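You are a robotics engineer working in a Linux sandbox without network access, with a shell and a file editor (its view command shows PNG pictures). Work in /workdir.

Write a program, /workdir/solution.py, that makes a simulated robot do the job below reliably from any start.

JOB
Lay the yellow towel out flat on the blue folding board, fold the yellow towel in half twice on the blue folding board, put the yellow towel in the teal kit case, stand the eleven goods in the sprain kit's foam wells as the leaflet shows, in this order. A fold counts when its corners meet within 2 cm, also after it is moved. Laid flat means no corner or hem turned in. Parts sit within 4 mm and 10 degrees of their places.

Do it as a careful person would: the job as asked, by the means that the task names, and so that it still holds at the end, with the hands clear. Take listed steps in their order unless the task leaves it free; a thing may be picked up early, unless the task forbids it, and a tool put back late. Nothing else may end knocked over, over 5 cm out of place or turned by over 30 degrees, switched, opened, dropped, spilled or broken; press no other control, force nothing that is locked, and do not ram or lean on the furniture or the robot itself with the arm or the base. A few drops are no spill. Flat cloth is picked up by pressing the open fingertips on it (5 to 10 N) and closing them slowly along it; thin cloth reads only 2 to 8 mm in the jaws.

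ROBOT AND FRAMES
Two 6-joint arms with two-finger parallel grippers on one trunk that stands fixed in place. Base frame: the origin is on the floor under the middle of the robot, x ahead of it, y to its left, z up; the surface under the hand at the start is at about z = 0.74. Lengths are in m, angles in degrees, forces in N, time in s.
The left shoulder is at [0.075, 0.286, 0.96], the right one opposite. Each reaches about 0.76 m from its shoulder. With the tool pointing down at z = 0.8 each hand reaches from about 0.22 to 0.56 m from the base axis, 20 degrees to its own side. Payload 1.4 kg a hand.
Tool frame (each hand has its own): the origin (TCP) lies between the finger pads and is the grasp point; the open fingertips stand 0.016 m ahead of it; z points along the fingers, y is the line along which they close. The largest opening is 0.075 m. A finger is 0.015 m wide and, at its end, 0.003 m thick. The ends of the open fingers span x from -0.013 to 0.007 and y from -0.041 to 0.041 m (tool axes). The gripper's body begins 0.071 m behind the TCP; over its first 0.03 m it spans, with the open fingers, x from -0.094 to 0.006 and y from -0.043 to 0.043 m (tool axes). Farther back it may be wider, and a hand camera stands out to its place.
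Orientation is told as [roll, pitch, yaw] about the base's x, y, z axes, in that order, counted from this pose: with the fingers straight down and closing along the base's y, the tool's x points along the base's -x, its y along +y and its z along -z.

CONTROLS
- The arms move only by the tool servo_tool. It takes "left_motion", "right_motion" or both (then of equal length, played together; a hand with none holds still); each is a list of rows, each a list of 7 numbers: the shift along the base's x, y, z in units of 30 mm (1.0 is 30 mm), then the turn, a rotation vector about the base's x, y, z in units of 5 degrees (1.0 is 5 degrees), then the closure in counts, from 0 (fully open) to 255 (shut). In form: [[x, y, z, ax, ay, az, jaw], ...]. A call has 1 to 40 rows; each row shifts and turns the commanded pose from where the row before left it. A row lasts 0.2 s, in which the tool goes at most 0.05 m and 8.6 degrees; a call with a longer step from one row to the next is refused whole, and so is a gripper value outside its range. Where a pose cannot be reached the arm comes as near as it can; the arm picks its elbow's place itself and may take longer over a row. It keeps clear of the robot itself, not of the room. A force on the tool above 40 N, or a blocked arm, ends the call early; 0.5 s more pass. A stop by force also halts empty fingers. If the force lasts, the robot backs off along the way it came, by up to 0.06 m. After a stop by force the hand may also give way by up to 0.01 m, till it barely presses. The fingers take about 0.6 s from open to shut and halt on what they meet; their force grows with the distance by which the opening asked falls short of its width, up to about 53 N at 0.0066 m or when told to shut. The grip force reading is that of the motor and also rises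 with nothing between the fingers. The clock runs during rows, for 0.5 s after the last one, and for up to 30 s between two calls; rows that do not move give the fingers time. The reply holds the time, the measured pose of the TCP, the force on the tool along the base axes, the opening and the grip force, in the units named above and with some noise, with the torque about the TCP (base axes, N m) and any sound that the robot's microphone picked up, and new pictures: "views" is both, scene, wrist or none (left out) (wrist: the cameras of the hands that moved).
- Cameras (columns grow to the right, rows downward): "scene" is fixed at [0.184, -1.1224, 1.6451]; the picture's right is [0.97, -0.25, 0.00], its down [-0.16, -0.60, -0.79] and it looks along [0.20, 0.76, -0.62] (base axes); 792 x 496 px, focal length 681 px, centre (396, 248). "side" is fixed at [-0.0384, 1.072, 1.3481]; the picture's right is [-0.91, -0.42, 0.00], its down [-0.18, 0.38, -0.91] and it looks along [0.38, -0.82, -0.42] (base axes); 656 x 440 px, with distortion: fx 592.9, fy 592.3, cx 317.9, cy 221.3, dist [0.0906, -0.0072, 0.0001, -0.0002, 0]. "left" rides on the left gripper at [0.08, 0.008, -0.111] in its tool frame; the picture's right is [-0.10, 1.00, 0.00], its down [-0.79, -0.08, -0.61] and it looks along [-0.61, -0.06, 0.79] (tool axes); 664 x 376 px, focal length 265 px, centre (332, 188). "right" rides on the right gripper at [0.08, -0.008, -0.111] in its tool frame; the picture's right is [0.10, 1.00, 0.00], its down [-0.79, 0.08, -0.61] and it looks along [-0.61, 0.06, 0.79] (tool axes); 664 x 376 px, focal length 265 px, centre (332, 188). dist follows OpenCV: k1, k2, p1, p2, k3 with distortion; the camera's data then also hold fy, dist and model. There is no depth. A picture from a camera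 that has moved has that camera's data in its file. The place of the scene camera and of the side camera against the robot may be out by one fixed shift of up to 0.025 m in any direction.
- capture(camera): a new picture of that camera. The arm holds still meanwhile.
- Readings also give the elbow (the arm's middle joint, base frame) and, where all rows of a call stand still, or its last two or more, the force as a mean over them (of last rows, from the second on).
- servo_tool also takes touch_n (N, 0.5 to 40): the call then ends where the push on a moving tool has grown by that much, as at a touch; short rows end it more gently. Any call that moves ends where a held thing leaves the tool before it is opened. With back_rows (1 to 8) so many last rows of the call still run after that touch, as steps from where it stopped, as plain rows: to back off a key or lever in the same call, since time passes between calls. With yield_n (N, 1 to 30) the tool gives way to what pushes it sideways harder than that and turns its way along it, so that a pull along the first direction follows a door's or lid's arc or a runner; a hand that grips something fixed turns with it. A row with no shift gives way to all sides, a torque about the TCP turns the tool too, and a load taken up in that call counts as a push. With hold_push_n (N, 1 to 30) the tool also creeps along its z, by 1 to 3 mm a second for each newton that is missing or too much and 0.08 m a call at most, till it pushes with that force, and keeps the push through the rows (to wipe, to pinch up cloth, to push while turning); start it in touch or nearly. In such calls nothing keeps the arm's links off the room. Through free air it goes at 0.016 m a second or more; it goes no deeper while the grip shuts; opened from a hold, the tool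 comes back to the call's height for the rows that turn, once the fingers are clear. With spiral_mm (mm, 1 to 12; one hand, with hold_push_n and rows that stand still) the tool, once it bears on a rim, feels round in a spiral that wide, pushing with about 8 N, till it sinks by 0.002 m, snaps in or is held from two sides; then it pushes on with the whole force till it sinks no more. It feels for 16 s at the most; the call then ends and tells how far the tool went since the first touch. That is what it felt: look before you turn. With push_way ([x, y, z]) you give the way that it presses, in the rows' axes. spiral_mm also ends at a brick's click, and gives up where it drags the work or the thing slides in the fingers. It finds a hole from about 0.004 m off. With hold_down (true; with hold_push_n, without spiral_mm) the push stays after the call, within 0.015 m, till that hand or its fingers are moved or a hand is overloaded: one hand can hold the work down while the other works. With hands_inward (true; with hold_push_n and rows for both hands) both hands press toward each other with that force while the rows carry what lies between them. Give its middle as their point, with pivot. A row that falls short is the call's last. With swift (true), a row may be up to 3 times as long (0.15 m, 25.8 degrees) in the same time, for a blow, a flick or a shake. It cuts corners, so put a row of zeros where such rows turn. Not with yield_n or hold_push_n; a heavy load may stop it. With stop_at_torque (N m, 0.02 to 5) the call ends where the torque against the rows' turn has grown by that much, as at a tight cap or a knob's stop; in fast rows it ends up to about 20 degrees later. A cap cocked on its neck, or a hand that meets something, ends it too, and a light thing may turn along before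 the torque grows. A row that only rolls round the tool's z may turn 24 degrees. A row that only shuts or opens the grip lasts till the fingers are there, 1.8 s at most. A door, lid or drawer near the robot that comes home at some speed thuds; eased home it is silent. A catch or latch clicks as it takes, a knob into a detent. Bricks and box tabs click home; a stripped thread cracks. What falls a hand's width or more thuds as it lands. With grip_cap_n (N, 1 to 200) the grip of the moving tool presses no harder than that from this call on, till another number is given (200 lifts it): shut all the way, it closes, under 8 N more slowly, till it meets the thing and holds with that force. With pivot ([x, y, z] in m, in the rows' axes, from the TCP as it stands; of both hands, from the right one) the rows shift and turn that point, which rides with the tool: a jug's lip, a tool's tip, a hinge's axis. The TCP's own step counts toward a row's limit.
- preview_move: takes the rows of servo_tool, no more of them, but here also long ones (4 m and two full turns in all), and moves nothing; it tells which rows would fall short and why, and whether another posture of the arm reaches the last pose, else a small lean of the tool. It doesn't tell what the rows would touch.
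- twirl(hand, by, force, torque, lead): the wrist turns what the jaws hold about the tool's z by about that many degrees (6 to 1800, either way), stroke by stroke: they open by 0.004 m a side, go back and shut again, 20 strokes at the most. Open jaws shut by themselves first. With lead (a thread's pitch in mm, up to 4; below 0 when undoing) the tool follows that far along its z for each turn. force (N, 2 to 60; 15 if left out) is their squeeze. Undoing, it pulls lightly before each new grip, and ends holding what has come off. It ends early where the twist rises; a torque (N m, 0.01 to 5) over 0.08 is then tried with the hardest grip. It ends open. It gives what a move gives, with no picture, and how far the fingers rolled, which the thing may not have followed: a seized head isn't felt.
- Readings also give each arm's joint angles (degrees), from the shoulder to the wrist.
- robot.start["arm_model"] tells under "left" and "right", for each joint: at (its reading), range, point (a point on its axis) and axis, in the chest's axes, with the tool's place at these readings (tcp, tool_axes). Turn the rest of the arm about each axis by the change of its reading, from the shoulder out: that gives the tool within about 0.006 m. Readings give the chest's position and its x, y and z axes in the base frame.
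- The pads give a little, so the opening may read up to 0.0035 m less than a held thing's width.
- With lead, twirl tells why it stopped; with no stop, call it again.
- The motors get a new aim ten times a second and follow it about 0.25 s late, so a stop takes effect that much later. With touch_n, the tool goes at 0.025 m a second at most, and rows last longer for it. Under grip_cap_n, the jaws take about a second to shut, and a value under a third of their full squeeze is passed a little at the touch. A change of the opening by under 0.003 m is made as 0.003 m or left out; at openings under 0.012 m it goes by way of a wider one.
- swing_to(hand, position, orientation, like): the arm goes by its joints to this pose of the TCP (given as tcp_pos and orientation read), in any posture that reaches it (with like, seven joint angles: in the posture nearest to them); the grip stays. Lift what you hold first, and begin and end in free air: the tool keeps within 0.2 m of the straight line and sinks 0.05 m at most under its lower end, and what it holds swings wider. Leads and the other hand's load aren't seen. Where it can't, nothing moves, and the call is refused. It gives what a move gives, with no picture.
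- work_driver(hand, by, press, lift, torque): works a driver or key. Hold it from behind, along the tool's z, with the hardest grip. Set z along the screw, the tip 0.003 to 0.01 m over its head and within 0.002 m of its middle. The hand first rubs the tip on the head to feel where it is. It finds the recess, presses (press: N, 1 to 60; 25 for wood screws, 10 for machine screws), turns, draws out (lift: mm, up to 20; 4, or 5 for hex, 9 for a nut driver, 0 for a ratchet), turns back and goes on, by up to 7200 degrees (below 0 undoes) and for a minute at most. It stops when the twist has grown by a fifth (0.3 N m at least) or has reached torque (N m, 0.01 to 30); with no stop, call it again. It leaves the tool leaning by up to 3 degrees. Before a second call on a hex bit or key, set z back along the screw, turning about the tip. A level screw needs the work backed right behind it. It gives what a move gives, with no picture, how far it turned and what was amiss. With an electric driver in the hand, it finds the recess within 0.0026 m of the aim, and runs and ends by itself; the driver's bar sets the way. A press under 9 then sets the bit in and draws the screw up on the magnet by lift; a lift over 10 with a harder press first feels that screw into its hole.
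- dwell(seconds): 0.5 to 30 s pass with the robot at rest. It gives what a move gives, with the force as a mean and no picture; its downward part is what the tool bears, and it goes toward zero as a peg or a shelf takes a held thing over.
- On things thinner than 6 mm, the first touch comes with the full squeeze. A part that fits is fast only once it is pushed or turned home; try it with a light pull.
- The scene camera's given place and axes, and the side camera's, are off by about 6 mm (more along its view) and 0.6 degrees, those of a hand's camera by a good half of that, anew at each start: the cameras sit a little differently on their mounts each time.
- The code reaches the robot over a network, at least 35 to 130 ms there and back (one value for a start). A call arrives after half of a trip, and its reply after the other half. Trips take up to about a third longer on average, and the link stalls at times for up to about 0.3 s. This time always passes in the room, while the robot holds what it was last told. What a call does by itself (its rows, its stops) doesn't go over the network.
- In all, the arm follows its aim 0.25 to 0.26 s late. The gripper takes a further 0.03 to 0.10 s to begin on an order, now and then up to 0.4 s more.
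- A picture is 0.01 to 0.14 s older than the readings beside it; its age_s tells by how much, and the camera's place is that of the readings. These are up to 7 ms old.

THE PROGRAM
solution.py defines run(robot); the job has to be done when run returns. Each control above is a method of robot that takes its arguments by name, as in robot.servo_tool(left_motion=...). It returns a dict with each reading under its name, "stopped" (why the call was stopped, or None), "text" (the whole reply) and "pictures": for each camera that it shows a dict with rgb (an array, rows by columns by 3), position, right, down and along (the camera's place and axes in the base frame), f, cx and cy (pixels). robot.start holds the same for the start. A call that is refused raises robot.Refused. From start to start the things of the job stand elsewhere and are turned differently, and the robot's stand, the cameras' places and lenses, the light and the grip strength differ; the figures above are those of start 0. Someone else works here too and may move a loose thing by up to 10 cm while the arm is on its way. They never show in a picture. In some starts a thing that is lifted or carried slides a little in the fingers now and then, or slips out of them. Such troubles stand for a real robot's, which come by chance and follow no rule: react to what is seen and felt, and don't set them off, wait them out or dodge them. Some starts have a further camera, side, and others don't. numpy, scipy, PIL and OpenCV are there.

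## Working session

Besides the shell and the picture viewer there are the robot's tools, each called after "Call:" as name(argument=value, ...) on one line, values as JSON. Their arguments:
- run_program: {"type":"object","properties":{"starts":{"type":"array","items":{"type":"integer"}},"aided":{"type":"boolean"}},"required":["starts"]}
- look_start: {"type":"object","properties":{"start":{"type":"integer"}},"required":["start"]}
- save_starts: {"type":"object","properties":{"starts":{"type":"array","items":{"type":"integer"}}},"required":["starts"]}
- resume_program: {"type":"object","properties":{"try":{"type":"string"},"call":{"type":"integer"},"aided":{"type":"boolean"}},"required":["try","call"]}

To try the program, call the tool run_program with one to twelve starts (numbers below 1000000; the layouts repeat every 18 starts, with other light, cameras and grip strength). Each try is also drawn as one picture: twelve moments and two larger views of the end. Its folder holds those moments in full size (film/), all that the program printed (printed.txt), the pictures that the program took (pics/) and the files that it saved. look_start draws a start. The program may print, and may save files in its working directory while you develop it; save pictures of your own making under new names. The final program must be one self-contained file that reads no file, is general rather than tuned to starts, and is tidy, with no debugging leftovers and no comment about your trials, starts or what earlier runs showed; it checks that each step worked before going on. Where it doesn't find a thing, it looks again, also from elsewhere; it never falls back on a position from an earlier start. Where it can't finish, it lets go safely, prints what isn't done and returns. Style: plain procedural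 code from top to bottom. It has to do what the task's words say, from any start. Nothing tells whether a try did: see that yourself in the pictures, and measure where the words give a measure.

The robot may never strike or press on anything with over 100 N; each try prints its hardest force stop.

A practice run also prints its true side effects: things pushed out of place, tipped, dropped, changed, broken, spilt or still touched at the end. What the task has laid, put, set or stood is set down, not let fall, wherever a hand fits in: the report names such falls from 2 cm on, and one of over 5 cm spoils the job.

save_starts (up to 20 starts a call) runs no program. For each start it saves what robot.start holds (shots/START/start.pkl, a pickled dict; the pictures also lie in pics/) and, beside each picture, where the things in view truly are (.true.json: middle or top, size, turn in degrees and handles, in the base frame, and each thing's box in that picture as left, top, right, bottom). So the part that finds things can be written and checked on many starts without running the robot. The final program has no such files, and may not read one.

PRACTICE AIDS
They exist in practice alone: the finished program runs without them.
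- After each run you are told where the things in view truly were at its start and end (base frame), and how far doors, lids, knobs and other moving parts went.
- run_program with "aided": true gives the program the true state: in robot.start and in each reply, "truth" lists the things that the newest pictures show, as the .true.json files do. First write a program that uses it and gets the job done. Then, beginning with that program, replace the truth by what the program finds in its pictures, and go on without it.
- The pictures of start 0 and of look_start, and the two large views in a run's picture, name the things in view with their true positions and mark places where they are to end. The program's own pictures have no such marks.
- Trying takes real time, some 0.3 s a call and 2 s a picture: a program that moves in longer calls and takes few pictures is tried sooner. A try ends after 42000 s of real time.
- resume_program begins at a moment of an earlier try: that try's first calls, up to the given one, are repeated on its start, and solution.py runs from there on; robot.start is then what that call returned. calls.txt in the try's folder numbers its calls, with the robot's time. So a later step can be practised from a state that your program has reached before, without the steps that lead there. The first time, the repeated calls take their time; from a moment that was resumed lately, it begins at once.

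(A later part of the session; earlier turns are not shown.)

View /workdir/tmp/a.png

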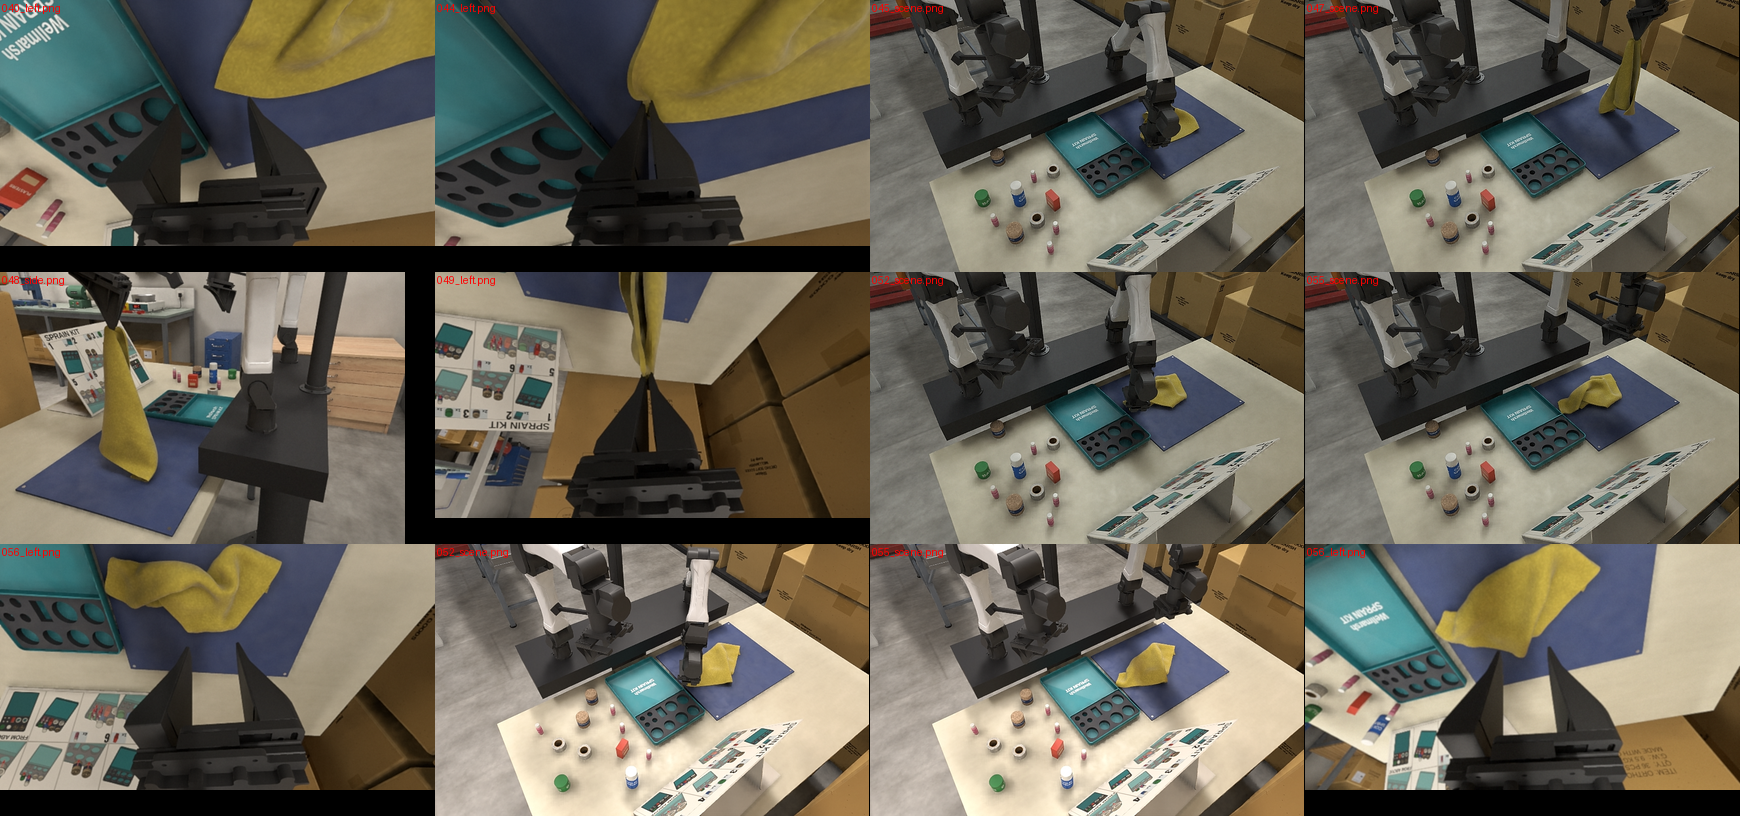

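```bash
cd /workdir && ls && wc -l src/*.py && cat src/a_core.py
```

```text
__pycache__
dev.py
harness.py
lib.py
pics
runs
shots
solution.py
src
start0
tile.py
tmp
viz.py
  206 src/a_core.py
  378 src/b_sight.py
   85 src/c_move.py
  669 total
"""Flatten and fold the towel, put it in the sprain kit's case, and stand the goods in their wells.

Lengths are in metres and angles in radians. A pose is a pair (position, rotation matrix) in the base frame.
"""
from types import SimpleNamespace

import cv2
import numpy as np
from scipy import ndimage
from scipy.optimize import least_squares
from scipy.spatial.transform import Rotation

DEG = np.pi / 180
UP = np.array([0.0, 0.0, 1.0])
HANDS = ("left", "right")
SIDE = {"left": 1, "right": -1}

# The arms and their hands.
SHOULDER_OUT, SHOULDER_UP = 0.02, 0.0409
UPPER_ARM = np.array([0.0, 0.0, 0.264])
FOREARM = np.array([0.245, 0.0, 0.06])
WRIST = np.array([0.074, 0.0, 0.0])
HAND = np.array([0.1663, 0.0, -0.044])
TOOL_AXES = np.array([[0.0, 0.0, 1.0], [0.0, 1.0, 0.0], [-1.0, 0.0, 0.0]])
POINTING_DOWN = np.diag([-1.0, 1.0, -1.0])
OPEN = 0.075
JOINT_FRICTION = np.array([0.0, 0.0, 0.0, 0.0, 0.0, 0.0]) * DEG

# The table, the board and the case. The case's x runs from the towel's bay to the foam.
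TABLE_Z = 0.74
BOARD_HALF, BOARD_Z = np.array([0.1883, 0.2083]), 0.746
CASE_HALF, RIM_Z, FOAM_Z, FLOOR_Z = np.array([0.168, 0.110]), 0.763, 0.7575, 0.744
BAY_MIDDLE, BAY_HALF = np.array([-0.0625, 0.0]), np.array([0.102, 0.106])
WELL_PLAY = 0.001

# Half the width (and half the depth, for the box) and the height of each kind of goods.
GOODS = {
    "bandage": (0.021, 0.050),
    "jar": (0.0195, 0.041),
    "can": (0.0175, 0.090),
    "roll": (0.021, 0.025),
    "box": (0.011, 0.055),
    "vial": (0.008, 0.052),
}
BOX_HALF = np.array([0.020, 0.011])

# The leaflet's plan, in its order: which kind goes where in the case.
WELLS = [
    ("bandage", (0.135, 0.0795)), ("bandage", (0.135, 0.0265)),
    ("jar", (0.135, -0.0787)), ("can", (0.135, -0.0265)),
    ("roll", (0.076, 0.0795)), ("roll", (0.076, 0.0265)),
    ("box", (0.076, -0.0177)),
    ("vial", (0.0911, -0.0568)), ("vial", (0.0911, -0.0878)),
    ("vial", (0.0611, -0.0568)), ("vial", (0.0611, -0.0878)),
]

S = SimpleNamespace()


class Stuck(Exception):
    """A step cannot be finished."""


# ---------------------------------------------------------------------------------------------- geometry

def rot_x(a):
    c, s = np.cos(a), np.sin(a)
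    return np.array([[1, 0, 0], [0, c, -s], [0, s, c]])


def rot_y(a):
    c, s = np.cos(a), np.sin(a)
    return np.array([[c, 0, s], [0, 1, 0], [-s, 0, c]])


def rot_z(a):
    c, s = np.cos(a), np.sin(a)
    return np.array([[c, -s, 0], [s, c, 0], [0, 0, 1]])


def turn_of(vector):
    return cv2.Rodrigues(np.asarray(vector, float))[0]


def vector_of(turn):
    return Rotation.from_matrix(turn).as_rotvec()


def wrap(a, period=2 * np.pi):
    return (a + period / 2) % period - period / 2


def norm(v):
    return np.linalg.norm(v, axis=-1)


def unit(v):
    return v / (norm(v)[..., None] + 1e-12)


def heading_of(v):
    return np.arctan2(v[..., 1], v[..., 0])


def direction(a):
    return np.stack([np.cos(a), np.sin(a)], -1)


def at_height(xy, z):
    xy = np.asarray(xy, float)[..., :2]
    return np.concatenate([xy, np.broadcast_to(z, xy.shape[:-1])[..., None]], -1)


def from_frame(frame, xy):
    """Points given in a level frame (x, y, yaw), in the base frame."""
    return np.asarray(xy)[..., :2] @ rot_z(frame[2])[:2, :2].T + frame[:2]


def to_frame(frame, xy):
    return (np.asarray(xy)[..., :2] - frame[:2]) @ rot_z(frame[2])[:2, :2]


def outside_box(xy, half):
    """Signed distance from a centred rectangle or box."""
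    d = np.abs(xy) - half
    return norm(np.maximum(d, 0)) + np.minimum(d.max(-1), 0)


def attitude(heading, tilt):
    """Tool axes that close on a level line across `heading`, the fingers leaning that way by `tilt`."""
    return rot_z(heading) @ rot_y(-tilt) @ POINTING_DOWN


def blend(a, b, share):
    return a[0] + (b[0] - a[0]) * share, turn_of(vector_of(b[1] @ a[1].T) * share) @ a[1]


# -------------------------------------------------------------------------------------------- kinematics

def forward(hand, q):
    swing = rot_z(q[0])
    upper, fore, wrist = rot_y(q[1]), rot_y(q[1] + q[2]), rot_y(q[1] + q[2] + q[3])
    tool = wrist @ rot_z(q[4]) @ rot_x(q[5])
    tcp = [SHOULDER_OUT, 0, 0] + upper @ UPPER_ARM + fore @ FOREARM + wrist @ WRIST + tool @ HAND
    return S.base[hand] + swing @ tcp, swing @ tool @ TOOL_AXES


def inverse(hand, pose):
    """The joint angles for a pose, and how far they stay from their ends (below zero if out of reach)."""
    tool = pose[1] @ TOOL_AXES.T
    centre = pose[0] - S.base[hand] - tool @ HAND
    swing = np.arctan2(centre[1], centre[0])
    m = rot_z(-swing) @ tool
    pitch, yaw = np.arctan2(-m[2, 0], m[0, 0]), np.arcsin(np.clip(m[1, 0], -1, 1))
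    roll = np.arctan2(-m[1, 2], m[1, 1])
    out = np.hypot(centre[0], centre[1]) - SHOULDER_OUT - WRIST[0] * np.cos(pitch)
    up = centre[2] + WRIST[0] * np.sin(pitch)
    a, b, span = UPPER_ARM[2], np.hypot(FOREARM[0], FOREARM[2]), np.hypot(out, up)
    cosine = (span ** 2 - a ** 2 - b ** 2) / (2 * a * b)
    bend = np.arccos(np.clip(cosine, -1, 1))
    shoulder = np.arctan2(out, up) - np.arctan2(b * np.sin(bend), a + b * np.cos(bend))
    elbow = bend - np.arctan2(FOREARM[0], FOREARM[2])
    q = np.array([swing, shoulder, elbow, pitch - shoulder - elbow, yaw, roll])
    low, high = S.limits[hand]
    return q, min((q - low).min(), (high - q).min(), bend - 12 * DEG, 5 * (1 - cosine))


def joints_for(hand, pose):
    """The motor angles that put the real tool at a pose, and their room to spare."""
    q, room = inverse(hand, pose)
    q = q - joint_errors(hand, q)
    low, high = S.limits[hand]
    stretch = q[2] + np.arctan2(FOREARM[0], FOREARM[2]) - 12 * DEG
    return q, min((q - low).min(), (high - q).min(), stretch, room + 8 * DEG)


def tool_pose(hand):
    return forward(hand, S.q[hand] + joint_errors(hand, S.q[hand]))


def bearing(hand, xy):
    return heading_of(np.asarray(xy)[:2] - S.base[hand][:2])


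def opening(hand):
    return S.reply[hand + "_gripper_width"]


def take_readings(reply):
    S.reply = reply
    for hand in HANDS:
        axes = Rotation.from_euler("xyz", reply[hand + "_orientation"], degrees=True).as_matrix() @ POINTING_DOWN
        S.read[hand] = np.array(reply[hand + "_tcp_pos"]), axes
        S.q[hand] = inverse(hand, S.read[hand])[0]


def set_up(robot):
    S.__dict__.clear()
    S.robot, S.base, S.limits, S.read, S.q, S.play, S.jaw = robot, {}, {}, {}, {}, {}, {}
    for hand in HANDS:
        model = robot.start["arm_model"][hand]
        S.base[hand] = np.round(robot.start["chest position"], 3) + model["point"][0] + SHOULDER_UP * UP
        ends = (np.delete(model["range"], 2, 0).T - [0, 0, 90, 0, 90, 0]) * DEG
        S.limits[hand] = np.sort(ends * [-SIDE[hand], 1, 1, 1, SIDE[hand], -SIDE[hand]], 0)
        S.play[hand], S.jaw[hand] = np.zeros(6), OPEN
    take_readings(robot.start)
```

```bash
cd /workdir && cat src/b_sight.py
```

```text
# ---------------------------------------------------------------------------------------------- pictures

def sample(image, uv):
    """Bilinear values of an image at pixel positions."""
    flat = (uv.reshape(-1, 2) - 0.5).clip(-9, 9999).astype(np.float32)
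    count = len(flat)
    grid = np.resize(flat, (count // 512 + 1, 512, 2)) if count else np.zeros((1, 1, 2), np.float32)
    values = cv2.remap(image.astype(np.float32, copy=False), grid, None, cv2.INTER_LINEAR,
                       borderMode=cv2.BORDER_REPLICATE)
    return values.reshape(-1, *image.shape[2:])[:count].reshape(uv.shape[:-1] + image.shape[2:])


def project(view, points):
    local = (points - view.pose[0]) @ view.pose[1]
    return view.centre + view.f * local[..., :2] / np.maximum(local[..., 2:], 1e-3)


def rays(view, uv):
    return at_height((uv - view.centre) / view.f, 1.0) @ view.pose[1].T


def on_level(view, uv, z):
    """Where the rays through these pixels meet a height."""
    ray = rays(view, uv)
    return view.pose[0] + ray * ((z - view.pose[0][2]) / np.minimum(ray[..., 2], -1e-3))[..., None]


def in_sight(view, uv):
    """Which pixel positions lie in the picture and are not hidden by the camera's own hand."""
    inside = (uv > 1).all(-1) & (uv < 2 * view.centre - 1).all(-1)
    return inside & (sample(view.hidden, uv) == 0)


def pixels_of(mask):
    return np.argwhere(mask)[:, ::-1] + 0.5


def grow(mask, pixels):
    disc = cv2.getStructuringElement(cv2.MORPH_ELLIPSE, (2 * abs(pixels) + 1,) * 2)
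    return (cv2.dilate if pixels > 0 else cv2.erode)(mask.astype(np.uint8), disc) > 0


def table_colour(view):
    """The colour of the bare table top in a picture."""
    uv = np.mgrid[2:2 * view.centre[0]:4, 2:2 * view.centre[1]:4].reshape(2, -1).T
    xy = on_level(view, uv, TABLE_Z)[:, :2]
    rgb = sample(view.rgb, uv[outside_box(xy - [0.5, 0], [0.3, 0.6]) < 0]) + 2
    rgb = rgb[(np.abs(np.log(rgb / rgb[:, 1:2]) - [0, 0, -0.1]) < [0.16, 1, 0.2]).all(1)]
    if len(rgb) < 50:
        return None
    return np.median(rgb[rgb[:, 1] >= np.percentile(rgb[:, 1], 75)], 0)


def hand_outline(hand):
    """The part of a wrist picture that the hand can hide at its present opening."""
    camera = SimpleNamespace(pose=camera_mount(hand, S.x), f=S.lens[hand][0], centre=S.lens[hand][1])
    mask = np.zeros((2 * camera.centre[::-1]).astype(int), np.uint8)
    parts = [(FINGER + [0, opening(hand) / 2, 0]) * [1, side, 1] for side in (1, -1)] + [PALM]
    for part in parts:
        for piece in (part[:8], part[4:]):
            cv2.fillConvexPoly(mask, cv2.convexHull(project(camera, piece).astype(np.int32)), 1)
    return grow(mask, 7).astype(np.float32)


def make_view(camera, picture):
    """A picture with its camera's pose and its colours taken against the table's."""
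    view = SimpleNamespace(camera=camera, f=picture["f"], centre=np.array([picture["cx"], picture["cy"]]))
    view.rgb = picture["rgb"].astype(np.float32)
    if camera in HANDS:
        view.q, view.play = S.q[camera].copy(), S.play[camera].copy()
        view.hidden = hand_outline(camera)
    else:
        view.hidden = np.zeros(view.rgb.shape[:2], np.float32)
    view.slack = np.zeros(SLACK.size)
    view.pose = camera_pose(view, S.x, view.slack)
    table = table_colour(view)
    if camera not in S.white:
        S.white[camera] = table if table is not None else np.array([190.0, 190.0, 170.0])
    white = S.white[camera]
    exposure = np.clip(table[1] / white[1], 0.7, 1.4) if table is not None else 1.0
    view.shade = (cv2.GaussianBlur(view.rgb, (0, 0), 0.7) + 2) / (white * exposure).astype(np.float32)
    red, green, blue = np.moveaxis(view.shade, 2, 0)
    view.warm, view.cool, view.light = np.log(red / green), np.log(blue / green), green
    warm, cool = view.warm, view.cool
    view.blue = (cool > 0.27) & (warm > -0.33) & (warm < 0) & (green > 0.15) & (green < 0.7)
    view.teal = (warm < -0.3) & (cool > 0.04) & (cool < 0.3) & (green > 0.2)
    view.yellow = (cool < -0.25) & (warm > -0.06) & (warm < 0.2) & (green > 0.1)
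    view.bare = (np.abs(warm - 0.02) < 0.13) & (cool > -0.25) & (cool < 0.09) & (green > 0.33)
    view.pale = (np.abs(warm) < 0.12) & (np.abs(cool) < 0.16) & (green > 0.55)
    view.foamy = np.minimum(1.3 * red - 0.3 * green, 0.5)
    return view


def level_grid(middle, half, step):
    """Points of a level grid; rows run along x and columns along y."""
    x, y = (np.arange(-h, h + step / 2, step) for h in np.broadcast_to(half, 2))
    return np.stack(np.meshgrid(x, y, indexing="ij"), -1) + np.asarray(middle)[:2]


# ------------------------------------------------------------------------------------------- calibration
# One Kalman filter holds the places of the board and the case, each arm's joint errors and camera mount,
# and the scene camera's error. Every picture of the board's or the case's edges refines it.

BOARD, CASE = slice(0, 3), slice(3, 6)
PART = {"left": slice(6, 24), "right": slice(24, 42), "scene": slice(42, 48)}
ARM_MEAN = np.r_[np.array([0, -2, 3, -4, 0, 0]) * DEG, np.zeros(12)]
ARM_SPREAD = np.r_[np.array([1.5, 2, 2.5, 3, 2, 4, 0.4, 0.4, 0.4]) * DEG, [0.004] * 3, [0.3 * DEG] * 6]
SCENE_SPREAD = np.r_[[0.7 * DEG] * 3, [0.016] * 3]
SLACK = np.r_[[0.25 * DEG] * 6, [0.001] * 3]
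FINGERTIP = np.array([0.006, 0.0018, 0.016])
FINGER = np.array([[0.007, 0, 0.016], [0.007, 0.003, 0.016], [-0.013, 0, 0.016], [-0.013, 0.003, 0.016],
                   [0.007, 0, -0.03], [0.003, 0.016, -0.03], [-0.05, 0, -0.03], [-0.05, 0.006, -0.03],
                   [0.006, 0, -0.071], [0.006, 0.036, -0.071], [-0.07, 0, -0.071], [-0.07, 0.036, -0.071]])
PALM = np.array([[x, y, z] for z in (-0.071, -0.085, -0.1) for x in (0.006, -0.094) for y in (-0.045, 0.045)])


def joint_errors(hand, q):
    return S.x[PART[hand]][:6] + S.x[PART[hand]][12:18] * S.play[hand] + S.slack[hand]


def camera_mount(hand, x):
    part = x[PART[hand]]
    return S.mount[hand][0] + part[9:12], turn_of(part[6:9]) @ S.mount[hand][1]


def camera_pose(view, x, slack):
    part = x[PART[view.camera]]
    if view.camera not in HANDS:
        place, axes = S.mount[view.camera]
        return place + part[3:], turn_of(part[:3]) @ axes
    tcp, axes = forward(view.camera, view.q + part[:6] + part[12:18] * view.play + slack[:6])
    place, turn = camera_mount(view.camera, x)
    return tcp + axes @ place + slack[6:], axes @ turn


def rectangle_edges(middle, half, count, extent):
    """Points and outward normals along a rectangle's sides."""
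    along = np.linspace(-extent, extent, count)[:, None]
    normals = np.array([[1, 0], [-1, 0], [0, 1], [0, -1]])
    points = [middle + (normal + along * normal[::-1]) * half for normal in normals]
    return np.vstack(points), np.repeat(normals, count, 0)


def well_edges(kind, middle):
    if kind == "box":
        return rectangle_edges(middle, BOX_HALF + WELL_PLAY, 5, 0.7)
    count = 14 if kind == "vial" else 24
    normals = direction(np.arange(count) * 2 * np.pi / count)
    return middle + normals * (GOODS[kind][0] + WELL_PLAY), normals


def picture_normals(view, points, normals):
    """Pixel positions of points on level edges, and the edges' outward normals in the picture."""
    uv = project(view, points)
    along = unit(project(view, points + 0.001 * np.cross(UP, normals)) - uv)
    across = np.stack([along[:, 1], -along[:, 0]], 1)
    return uv, across * np.sign(((project(view, points + 0.001 * normals) - uv) * across).sum(1))[:, None]


def edge_facing(view, points, normals):
    """Above zero where a level edge's normal points away from the camera."""
    sight = points - view.pose[0]
    return (sight[:, :2] * normals[:, :2]).sum(1) / np.abs(sight[:, 2])


def find_rise(profiles, steps):
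    """Place and size of the steepest rise in each profile."""
    slope = profiles[:, 2:] - profiles[:, :-2]
    best, rows = slope[:, 1:-1].argmax(1) + 1, np.arange(len(slope))
    before, peak, after = slope[rows, best - 1], slope[rows, best], slope[rows, best + 1]
    shift = np.clip((before - after) / (2 * (before - 2 * peak + after) - 1e-9), -1, 1)
    return steps[best + 1] + shift * (steps[1] - steps[0]), peak


def outline_matches(view, frame, x, reach):
    """Pixels where the board's or the case's colour meets the table, each with the nearest model point."""
    half, top, colour = (BOARD_HALF, BOARD_Z, view.blue) if frame is BOARD else (CASE_HALF, RIM_Z, view.teal)
    table = grow(grow(view.bare, -2), 2)
    patches = ndimage.label(~table & (view.hidden == 0))[0]
    within = project(view, at_height(from_frame(x[frame], level_grid((0, 0), 0.8 * half, 0.02)), top))
    within = within[in_sight(view, within) & (sample(colour, within) > 0.5)].astype(int)
    counts = np.bincount(patches[within[:, 1], within[:, 0]], minlength=patches.max() + 1)
    colour = colour & (counts > 0.15 * len(within))[patches]
    border = grow(grow(colour, -1) if frame is BOARD else colour, 3) & ~table & grow(table, 1)
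    uv = pixels_of(border & (view.hidden == 0))
    local = to_frame(x[frame], on_level(view, uv, top))
    keep = np.flatnonzero(np.abs(outside_box(local, half)) < reach)
    keep = keep[::len(keep) // 120 + 1]
    uv, local = uv[keep], local[keep]
    side = np.eye(2)[(np.abs(local) - half).argmax(1)]
    normals = side * np.sign(local)
    local = local * (1 - side) + normals * half
    normals = at_height(normals, 0.0) @ rot_z(x[frame][2]).T
    points = at_height(from_frame(x[frame], local), top)
    points[edge_facing(view, points, normals) < 0, 2] = TABLE_Z + 0.001
    return at_height(local, points[:, 2]), uv, picture_normals(view, points, normals)[1], len(uv)


def rim_matches(view, frame, x, reach):
    """The sharp edges near the board's outline, or near the far side of the case's rim."""
    half, top = (BOARD_HALF, BOARD_Z) if frame is BOARD else (CASE_HALF, RIM_Z)
    local, normals = rectangle_edges(0, half, *((30, 0.96) if frame is BOARD else (16, 0.85)))
    normals = at_height(normals, 0.0) @ rot_z(x[frame][2]).T
    points = at_height(from_frame(x[frame], local), top)
    near = edge_facing(view, points, normals) < 0.03
    points[near, 2] = TABLE_Z + 0.001
    uv, across = picture_normals(view, points, normals)
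    steps = np.arange(-reach - 1.5, reach + 1.6, 0.5)
    lines = uv[:, None] + steps[:, None] * across[:, None]
    usable = in_sight(view, lines).all(1) & ~behind_goods(view, points) & ~(near & (frame is CASE))
    usable &= (sample(view.yellow, lines).max(1) == 0) & (sample(view.pale, lines[:, -1]) > 0.5)
    usable &= sample(view.pale, lines[:, 0]) < 0.5
    offset, size = find_rise(sample(view.shade[..., 0], lines), steps)
    good = usable & (size > 0.05) & (np.abs(offset) < reach)
    return at_height(local, points[:, 2])[good], (uv + across * offset[:, None])[good], across[good], usable.sum()


def well_matches(view, frame, x, reach, slide=0):
    """The edges of the empty wells, after sliding their pattern by up to `slide` pixels to its best fit."""
    parts = [well_edges(*WELLS[i]) for i in range(len(WELLS)) if i not in S.filled or len(S.filled) == len(WELLS)]
    local, normals = (np.vstack(p) for p in zip(*parts))
    points = at_height(from_frame(x[frame], local), FOAM_Z)
    uv, across = picture_normals(view, points, at_height(normals, 0.0) @ rot_z(x[frame][2]).T)
    clear = ~behind_goods(view, points)
    if slide:
        spots = uv[clear] + level_grid((0, 0), slide, 1.5).reshape(-1, 1, 2)
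        rise = sample(view.foamy, spots + 2.5 * across[clear]) - sample(view.foamy, spots - 2.5 * across[clear])
        votes = (np.clip(rise, -0.1, 0.1) * in_sight(view, spots)).sum(1)
        uv = uv + level_grid((0, 0), slide, 1.5).reshape(-1, 2)[votes.argmax()]
    steps = np.arange(-reach - 1.5, reach + 1.6, 0.5)
    lines = uv[:, None] + steps[:, None] * across[:, None]
    profiles = sample(view.foamy, lines)
    usable = clear & in_sight(view, lines).all(1) & (sample(view.yellow, lines).max(1) == 0)
    offset, size = find_rise(profiles, steps)
    good = usable & (size > 0.02) & (np.abs(offset) < reach)
    return at_height(local, FOAM_Z)[good], (uv + across * offset[:, None])[good], across[good], usable.sum()


def behind_goods(view, points):
    """Which points the goods that already stand in the case may hide."""
    hidden = np.zeros(len(points), bool)
    for i in S.filled:
        kind, middle = WELLS[i]
        radius = norm(BOX_HALF) if kind == "box" else GOODS[kind][0]
        for z in np.linspace(FOAM_Z, FLOOR_Z + GOODS[kind][1], 6):
            crossing = points + (view.pose[0] - points) * ((z - points[:, 2:]) / (view.pose[0][2] - points[:, 2:]))
            hidden |= norm(to_frame(S.x[CASE], crossing) - middle) < radius + 0.004
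    return hidden


def edge_rows(view, frame, x, matches):
    """Pixel misfits of matched edge points, with their slopes by the thing's place and the camera's motion."""
    local, uv, across, _ = matches
    points = at_height(from_frame(x[frame], local), local[:, 2])
    seen = project(view, points)
    depth = (points - view.pose[0]) @ view.pose[1][:, 2]
    slope = np.c_[across * view.f, -(across * (seen - view.centre)).sum(1)] @ view.pose[1].T / depth[:, None]
    by_place = np.c_[slope[:, :2], np.cross(points - at_height(x[frame], 0.0), slope)[:, 2]]
    by_camera = -np.c_[np.cross(points - view.pose[0], slope), slope]
    return ((seen - uv) * across).sum(1), by_place, by_camera


def camera_slopes(view, z):
    """How the camera turns and shifts with each entry of the state and the slack."""
    size = len(S.x)
    slopes = np.zeros((6, len(z)))
    for i in [*range(size)[PART[view.camera]], *range(size, len(z))]:
        nudged = z + 1e-5 * (np.arange(len(z)) == i)
        place, axes = camera_pose(view, nudged[:size], nudged[size:])
        turn = axes @ view.pose[1].T
        slopes[:, i] = np.r_[turn[2, 1], turn[0, 2], turn[1, 0], place - view.pose[0]] / 1e-5
    return slopes


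def fit_view(view, stages, case_spread):
    """Fit the state to a picture; gives the new state, its information and the share of edges that agree."""
    size = len(S.x)
    spread = S.cov.copy()
    spread[CASE, CASE] += np.diag(np.square([case_spread, case_spread, 5 * case_spread]))
    prior = np.diag(np.r_[np.zeros(size), SLACK ** -2.0])
    prior[:size, :size] = np.linalg.inv(spread)
    start = np.r_[S.x, np.zeros(SLACK.size)]
    z = start.copy()
    view.pose = camera_pose(view, z[:size], z[size:])
    for noise, searches in stages:
        matches = [(frame, search(view, frame, z, *limits)) for search, frame, *limits in searches]
        slopes = camera_slopes(view, z)
        for _ in range(3):
            information, pull, agree = prior.copy(), prior @ (start - z), []
            for frame, found in matches:
                misfit, by_place, by_camera = edge_rows(view, frame, z, found)
                rows = by_camera @ slopes
                rows[:, frame] = by_place
                weight = 1 / (1 + (misfit / noise) ** 2) / (2.5 * noise) ** 2
                information += rows.T * weight @ rows
                pull -= rows.T @ (weight * misfit)
                agree.append(((np.abs(misfit) < 0.8).sum(), found[3]))
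            z = z + np.linalg.solve(information, pull)
            view.pose = camera_pose(view, z[:size], z[size:])
    return z, information, np.array(agree)


def outline_stage(reach, noise):
    return noise, [(outline_matches, frame, reach) for frame in (BOARD, CASE)]


def edge_stage(reach, noise, slide=0):
    return noise, [(rim_matches, BOARD, reach), (rim_matches, CASE, reach), (well_matches, CASE, reach, slide)]


FINE_FIT = [edge_stage(4, 1.5, 9), edge_stage(3, 1), edge_stage(2.5, 0.5), edge_stage(2, 0.4)]
NEAR_FIT = [outline_stage(0.03, 6), outline_stage(0.015, 2), edge_stage(4, 2, 15)] + FINE_FIT
WIDE_FIT = [outline_stage(0.09, 25), outline_stage(0.06, 12), outline_stage(0.04, 6)] + NEAR_FIT


def locate(view):
    """Refine the view's pose and the calibration by the edges in it; tells whether they agreed."""
    size = len(S.x)
    view.located = False
    tries = [(FINE_FIT, 0.0002)] * (view.camera in S.known) + [(WIDE_FIT, 0.0002), (NEAR_FIT, 0.003), (WIDE_FIT, 0.03)]
    for stages, case_spread in tries:
        z, information, agree = fit_view(view, stages, case_spread)
        view.agree = agree
        if agree[:, 0].sum() >= 25 and (agree[:, 0] >= 0.65 * agree[:, 1] - 8).all():
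            S.x, S.cov = z[:size], np.linalg.inv(information)[:size, :size]
            view.slack, view.located = z[size:], True
            S.known.add(view.camera)
            break
    view.pose = camera_pose(view, S.x, view.slack)
    return view.located


def rough_place(views, half, top, colour, yaws):
    """Slide the outline of the board or the case over the colours seen on the table."""
    step = 0.01
    grid = level_grid((0.5, 0), (0.6, 0.9), step)
    own, bare, dark = np.zeros((3,) + grid.shape[:2], np.float32)
    for view in views:
        uv = project(view, at_height(grid, top))
        own += sample(getattr(view, colour), uv) * in_sight(view, uv)
        bare += sample(view.pale, uv) * in_sight(view, uv)
        dark += sample((view.light < 0.5) & ~view.blue & ~view.teal & ~view.yellow, uv) * in_sight(view, uv)
        bare += sample(view.blue & (colour != "blue"), uv) * in_sight(view, uv)
    best = (-np.inf,)
    for yaw in yaws:
        local = to_frame(np.array([0, 0, yaw]), level_grid((0, 0), 0.32, step))
        distance = outside_box(local, half)
        inside, around = distance < 0, (distance >= 0) & (distance < 0.04)
        foam = inside & (local[..., 0] > BAY_MIDDLE[0] + BAY_HALF[0]) & (colour == "teal")
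        score = cv2.filter2D(own, -1, (inside - 0.7 * foam - around).astype(np.float32))
        score += cv2.filter2D(bare, -1, (0.3 * around - inside).astype(np.float32))
        score += cv2.filter2D(dark, -1, 0.4 * foam.astype(np.float32))
        cell = np.unravel_index(score.argmax(), score.shape)
        best = max(best, (score[cell], *grid[cell], yaw))
    if best[0] < 100:
        raise Stuck("the board or the case is not to be seen")
    return np.array(best[1:])


def begin_calibration(pictures):
    S.mount, S.lens, S.white, S.known, S.filled = {}, {}, {}, set(), set()
    S.slack = {hand: np.zeros(6) for hand in HANDS}
    for camera in PART:
        picture = pictures[camera]
        axes = Rotation.from_matrix(np.c_[picture["right"], picture["down"], picture["along"]]).as_matrix()
        tcp, tool = S.read.get(camera, (np.zeros(3), np.eye(3)))
        S.mount[camera] = tool.T @ (picture["position"] - tcp), tool.T @ axes
        S.lens[camera] = picture["f"], np.array([picture["cx"], picture["cy"]])
    S.x = np.r_[np.zeros(6), ARM_MEAN, ARM_MEAN, np.zeros(6)]
    S.cov = np.diag(np.r_[[0.05, 0.05, 0.15] * 2, ARM_SPREAD, ARM_SPREAD, SCENE_SPREAD] ** 2)
    views = [make_view(camera, pictures[camera]) for camera in ("scene", "left", "right")]
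    S.x[BOARD] = rough_place(views, BOARD_HALF, BOARD_Z, "blue", np.arange(-40, 41, 5) * DEG)
    S.x[CASE] = rough_place(views, CASE_HALF, FOAM_Z, "teal", np.arange(-180, 180, 5) * DEG)
    for view in views:
        locate(view)
    return views
```

```bash
cd /workdir && cat src/c_move.py && cat solution.py && cat lib.py harness.py dev.py viz.py tile.py
```

```text
# ------------------------------------------------------------------------------------------------ motion

def jaw_count(width):
    return float(np.clip(255 * (1 - width / OPEN), 0, 255))


def rows_for(hand, path, widths):
    """Rows that lead the motors along a path of joint angles, aiming ahead by the joints' friction."""
    play, q = S.play[hand], S.q[hand]
    pose, rows = forward(hand, q + JOINT_FRICTION * play), []
    for goal, width in zip(path, widths):
        play = np.clip(play + (goal - q) / (0.05 * DEG), -1, 1)
        q, last, pose = goal, pose, forward(hand, goal + JOINT_FRICTION * play)
        rows.append([*(pose[0] - last[0]) / 0.03, *vector_of(pose[1] @ last[1].T) / (5 * DEG), jaw_count(width)])
    return np.array(rows), play


def split_rows(rows):
    """The same motion, with every row that is too long for one step cut into parts."""
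    sizes = np.max([np.maximum(norm(r[:, :3]) / 1.6, norm(r[:, 3:6]) / 1.65) for r in rows.values()], 0)
    parts = np.maximum(np.ceil(sizes), 1).astype(int)
    return {hand: np.repeat(r / np.c_[np.tile(parts[:, None], 6), np.ones(len(r))], parts, 0)
            for hand, r in rows.items()}


def send(rows, **options):
    """Play rows for one hand or both; gives the reason if they were stopped."""
    rows = split_rows(rows)
    for first in range(0, len(next(iter(rows.values()))), 40):
        motions = {hand + "_motion": r[first:first + 40].tolist() for hand, r in rows.items()}
        take_readings(S.robot.servo_tool(**motions, **options))
        if S.reply["stopped"]:
            break
    return S.reply["stopped"]


def follow(paths, widths=None, **options):
    """Move one hand or both along paths of joint angles, with the openings that go with them."""
    rows = {}
    for hand, path in paths.items():
        width = np.broadcast_to(S.jaw[hand] if widths is None else widths[hand], len(path))
        rows[hand], S.play[hand] = rows_for(hand, path, width)
        S.jaw[hand] = width[-1]
    return send(rows, **options)


def steps_between(a, b, stride):
    return max(1, int(np.ceil(max(norm(b[0] - a[0]), 0.3 * norm(vector_of(b[1] @ a[1].T))) / stride)))


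def glide(plans, stride=0.03, widths=None, **options):
    """Move one hand or both in straight lines through their poses, `stride` at most in each row."""
    now = {hand: tool_pose(hand) for hand in plans}
    paths = {hand: [] for hand in plans}
    legs = list(zip(*plans.values()))
    for poses, leg_stride in zip(legs, np.broadcast_to(stride, len(legs))):
        count = max(steps_between(now[hand], pose, leg_stride) for hand, pose in zip(plans, poses))
        for hand, pose in zip(plans, poses):
            shares = np.arange(1, count + 1) / count
            paths[hand] += [joints_for(hand, blend(now[hand], pose, share))[0] for share in shares]
            now[hand] = pose
    return follow(paths, widths, **options)


def swing(poses, widths=None):
    """Move one hand or both through free air, each joint evenly."""
    goals = {hand: joints_for(hand, pose)[0] for hand, pose in poses.items()}
    count = max(steps_between(tool_pose(hand), pose, 0.04) for hand, pose in poses.items())
    return follow({hand: np.linspace(S.q[hand], q, count + 1)[1:] for hand, q in goals.items()}, widths)


def hold_still(hand, widths, **options):
    """Change the opening, row by row, without moving the hand."""
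    S.jaw[hand] = widths[-1]
    return send({hand: np.array([[0, 0, 0, 0, 0, 0, jaw_count(width)] for width in widths])}, **options)


def look(camera):
    view = make_view(camera, S.robot.capture(camera=camera)["pictures"][camera])
    locate(view)
    if camera in HANDS:
        S.slack[camera] = view.slack[:6]
    return view
import sys;sys.path.insert(0,'/workdir')
from lib import *
from harness import *
np.set_printoptions(precision=3,suppress=True,linewidth=200)
def tw(robot):
    robot.capture(camera='scene');t=[t for t in robot.truth if 'towel' in t['name']][0];print('   towel',robot.n,S.reply['clock'],round(time.time()-robot.t0),{k:t[k] for k in t if k not in('name','box','corners')});return np.array(t['own_corners'])
def pose_at(hand,xyz,dyaw=0,tilt=0):
    for t in np.arange(tilt,75,5):
        p=(np.array(xyz,float),attitude(bearing(hand,xyz)+dyaw*DEG,t*DEG))
        if joints_for(hand,p)[1]>4*DEG: return p
    raise Exception(f'no reach {hand} {xyz}')
def run(robot):
    robot=Rec(robot);set_up(robot);begin_calibration(robot.start['pictures'])
    B=S.x[BOARD][:2];K=from_frame(S.x[CASE],[.1,0])
    Lp=[((*B+[-.05,-.05],1.0),0,0),((*B+[-.05,.08],.98),-50,0),((*B+[.05,-.1],.9),50,0),((*K+[-.0,.03],.87),0,10),((*K+[-.0,.03],.85),35,35),((*B+[-.1,-.1],.88),-30,0),((*B+[.1,0],.87),-70,0),((*B+[-.1,0],1.1),0,15)]
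    Rp=[((.36,-.25,1.0),20,0),((*K+[-.04,-.02],.92),0,0),((*K+[.0,0],.86),-30,20),((*K+[.03,0],.85),10,45),((*K+[-.03,-.1],.88),50,0),((*K+[-.05,.1],.9),-20,20),((*K+[-.08,0],.86),-40,0),((.3,-.25,1.05),20,10)]
    for h,Ps in(('right',Rp),('left',Lp)):
        for p,y,t in Ps:
            g=pose_at(h,p,y,t);swing({h:g});v=look(h);print(h,v.located,v.agree.ravel(),((tool_pose(h)[0]-g[0])*1000).round(1))
    print(S.x[:6],S.x[6:24]/DEG,S.x[24:42]/DEG,time.time()-robot.t0)
    pickle.dump({k:v for k,v in S.__dict__.items() if k!='robot'},open('state.pkl','wb'));print('state at',robot.n)
    c=tw(robot);tb=[t for t in robot.truth if 'board' in t['name']][0]['top']
    off=S.x[BOARD][:2]-tb[:2];h='left'
    mid=c.mean(0);xy=c[2,:2]+off+0.012*unit(mid[:2]-c[2,:2])
    g=pose_at(h,(*xy,.83));swing({h:g},{h:.06});look(h)
    glide({h:[(at_height(xy,BOARD_Z+.022),g[1])]},.015);print(tool_pose(h)[0])
    hold_still(h,[.06]*5+list(np.linspace(.06,0,8))+[0],hold_push_n=7);print(S.reply['text'],tool_pose(h)[0]);look(h);tw(robot)
    B=S.x[BOARD][:2]
    glide({h:[(at_height(xy,.85),g[1]),pose_at(h,(*B+[0,.05],1.12))]},.025);print(opening(h));tw(robot);robot.capture(camera='side');look(h)
    glide({h:[pose_at(h,(*B+[0,-.05],.88)),pose_at(h,(*B+[0,-.19],.775))]},.02);tw(robot)
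    hold_still(h,[.04,.04]);glide({h:[pose_at(h,(*B+[0,-.2],.85)),pose_at(h,(*B+[-.05,0],1.0))]});tw(robot);look(h)
import glob
SRC=''.join(open(f).read() for f in sorted(glob.glob('/workdir/src/[a-y]_*.py')))
open('/workdir/tmp/all.py','w').write(SRC)
exec(compile(SRC,'/workdir/tmp/all.py','exec'))
import pickle,time,json
class Rec:
    """dev only: logs calls"""
    def __init__(s,robot):
        s.r=robot;s.start=robot.start;s.Refused=robot.Refused;s.n=0;s.f=open('log.pkl','wb');pickle.dump(('start',{},robot.start),s.f);s.t0=time.time();s.truth=robot.start.get('truth')
    def __getattr__(s,name):
        def call(**kw):
            r=getattr(s.r,name)(**kw);s.n+=1
            q=dict(r);q['real']=time.time()-s.t0
            if r.get('truth'): s.truth=r['truth']
            pickle.dump((name,kw,q),s.f);s.f.flush()
            if r.get('stopped'): print('   call',s.n,'stopped:',r['stopped'])
            return r
        return call
def readlog(path):
    out=[]
    with open(path,'rb') as f:
        while True:
            try: out.append(pickle.load(f))
            except EOFError: return out
import pickle,json,glob,numpy as np,cv2
from PIL import Image
from tile import tile
np.set_printoptions(precision=4,suppress=True,linewidth=170)
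def start(s): return pickle.load(open(f'/workdir/shots/{s}/start.pkl','rb'))
def truth(s):
    T={}
    for f in glob.glob(f'/workdir/shots/{s}/pics/*.true.json'):
        for t in json.load(open(f))['things']:
            T[(t['name'],tuple(t.get('centre',t.get('top'))))]=t
    return list(T.values())
def show(a,out='/workdir/tmp/a.png'): Image.fromarray(np.clip(a,0,255).astype(np.uint8)).save(out)
from dev import *
def overlay(L,v,x=None,scale=3,crop=None):
    x=L.S.x if x is None else x
    im=cv2.resize(v.rgb,None,fx=scale,fy=scale,interpolation=cv2.INTER_CUBIC).clip(0,255).astype(np.uint8)
    P=[L.at_height(L.from_frame(x[L.BOARD],L.rectangle_edges(0,L.BOARD_HALF,30,1)[0]),L.BOARD_Z),L.at_height(L.from_frame(x[L.CASE],L.rectangle_edges(0,L.CASE_HALF,30,1)[0]),L.RIM_Z)]
    P+=[L.at_height(L.from_frame(x[L.CASE],L.well_edges(*w)[0]),L.FOAM_Z) for w in L.WELLS]
    for u in L.project(v,np.vstack(P)): cv2.circle(im,tuple(np.clip(u*scale,-99,9000).astype(int)),1,(255,0,0),-1)
    if crop is not None:
        c=L.project(v,L.at_height(L.from_frame(x[L.CASE],np.array([.04,0])),.75))*scale
        im=cv2.getRectSubPix(im,crop,tuple(map(float,c)))
    return im
import sys,glob
from PIL import Image,ImageDraw
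def tile(files,cols=3,scale=1.0,out='/workdir/tmp/a.png'):
    ims=[Image.open(f).convert('RGB') if isinstance(f,str) else Image.fromarray(f) for f in files]
    w=int(max(i.width for i in ims)*scale);h=int(max(i.height for i in ims)*scale)
    W=Image.new('RGB',(w*cols,h*((len(ims)+cols-1)//cols)))
    for k,(f,i) in enumerate(zip(files,ims)):
        s=min(w/i.width,h/i.height)
        i=i.resize((int(i.width*s),int(i.height*s)),Image.LANCZOS)
        ImageDraw.Draw(i).text((2,2),f.split('/')[-1] if isinstance(f,str) else str(k),fill=(255,0,0))
        W.paste(i,((k%cols)*w,(k//cols)*h))
    W.save(out)
if __name__=='__main__':
    tile(sys.argv[3:],int(sys.argv[1]),float(sys.argv[2]))
```

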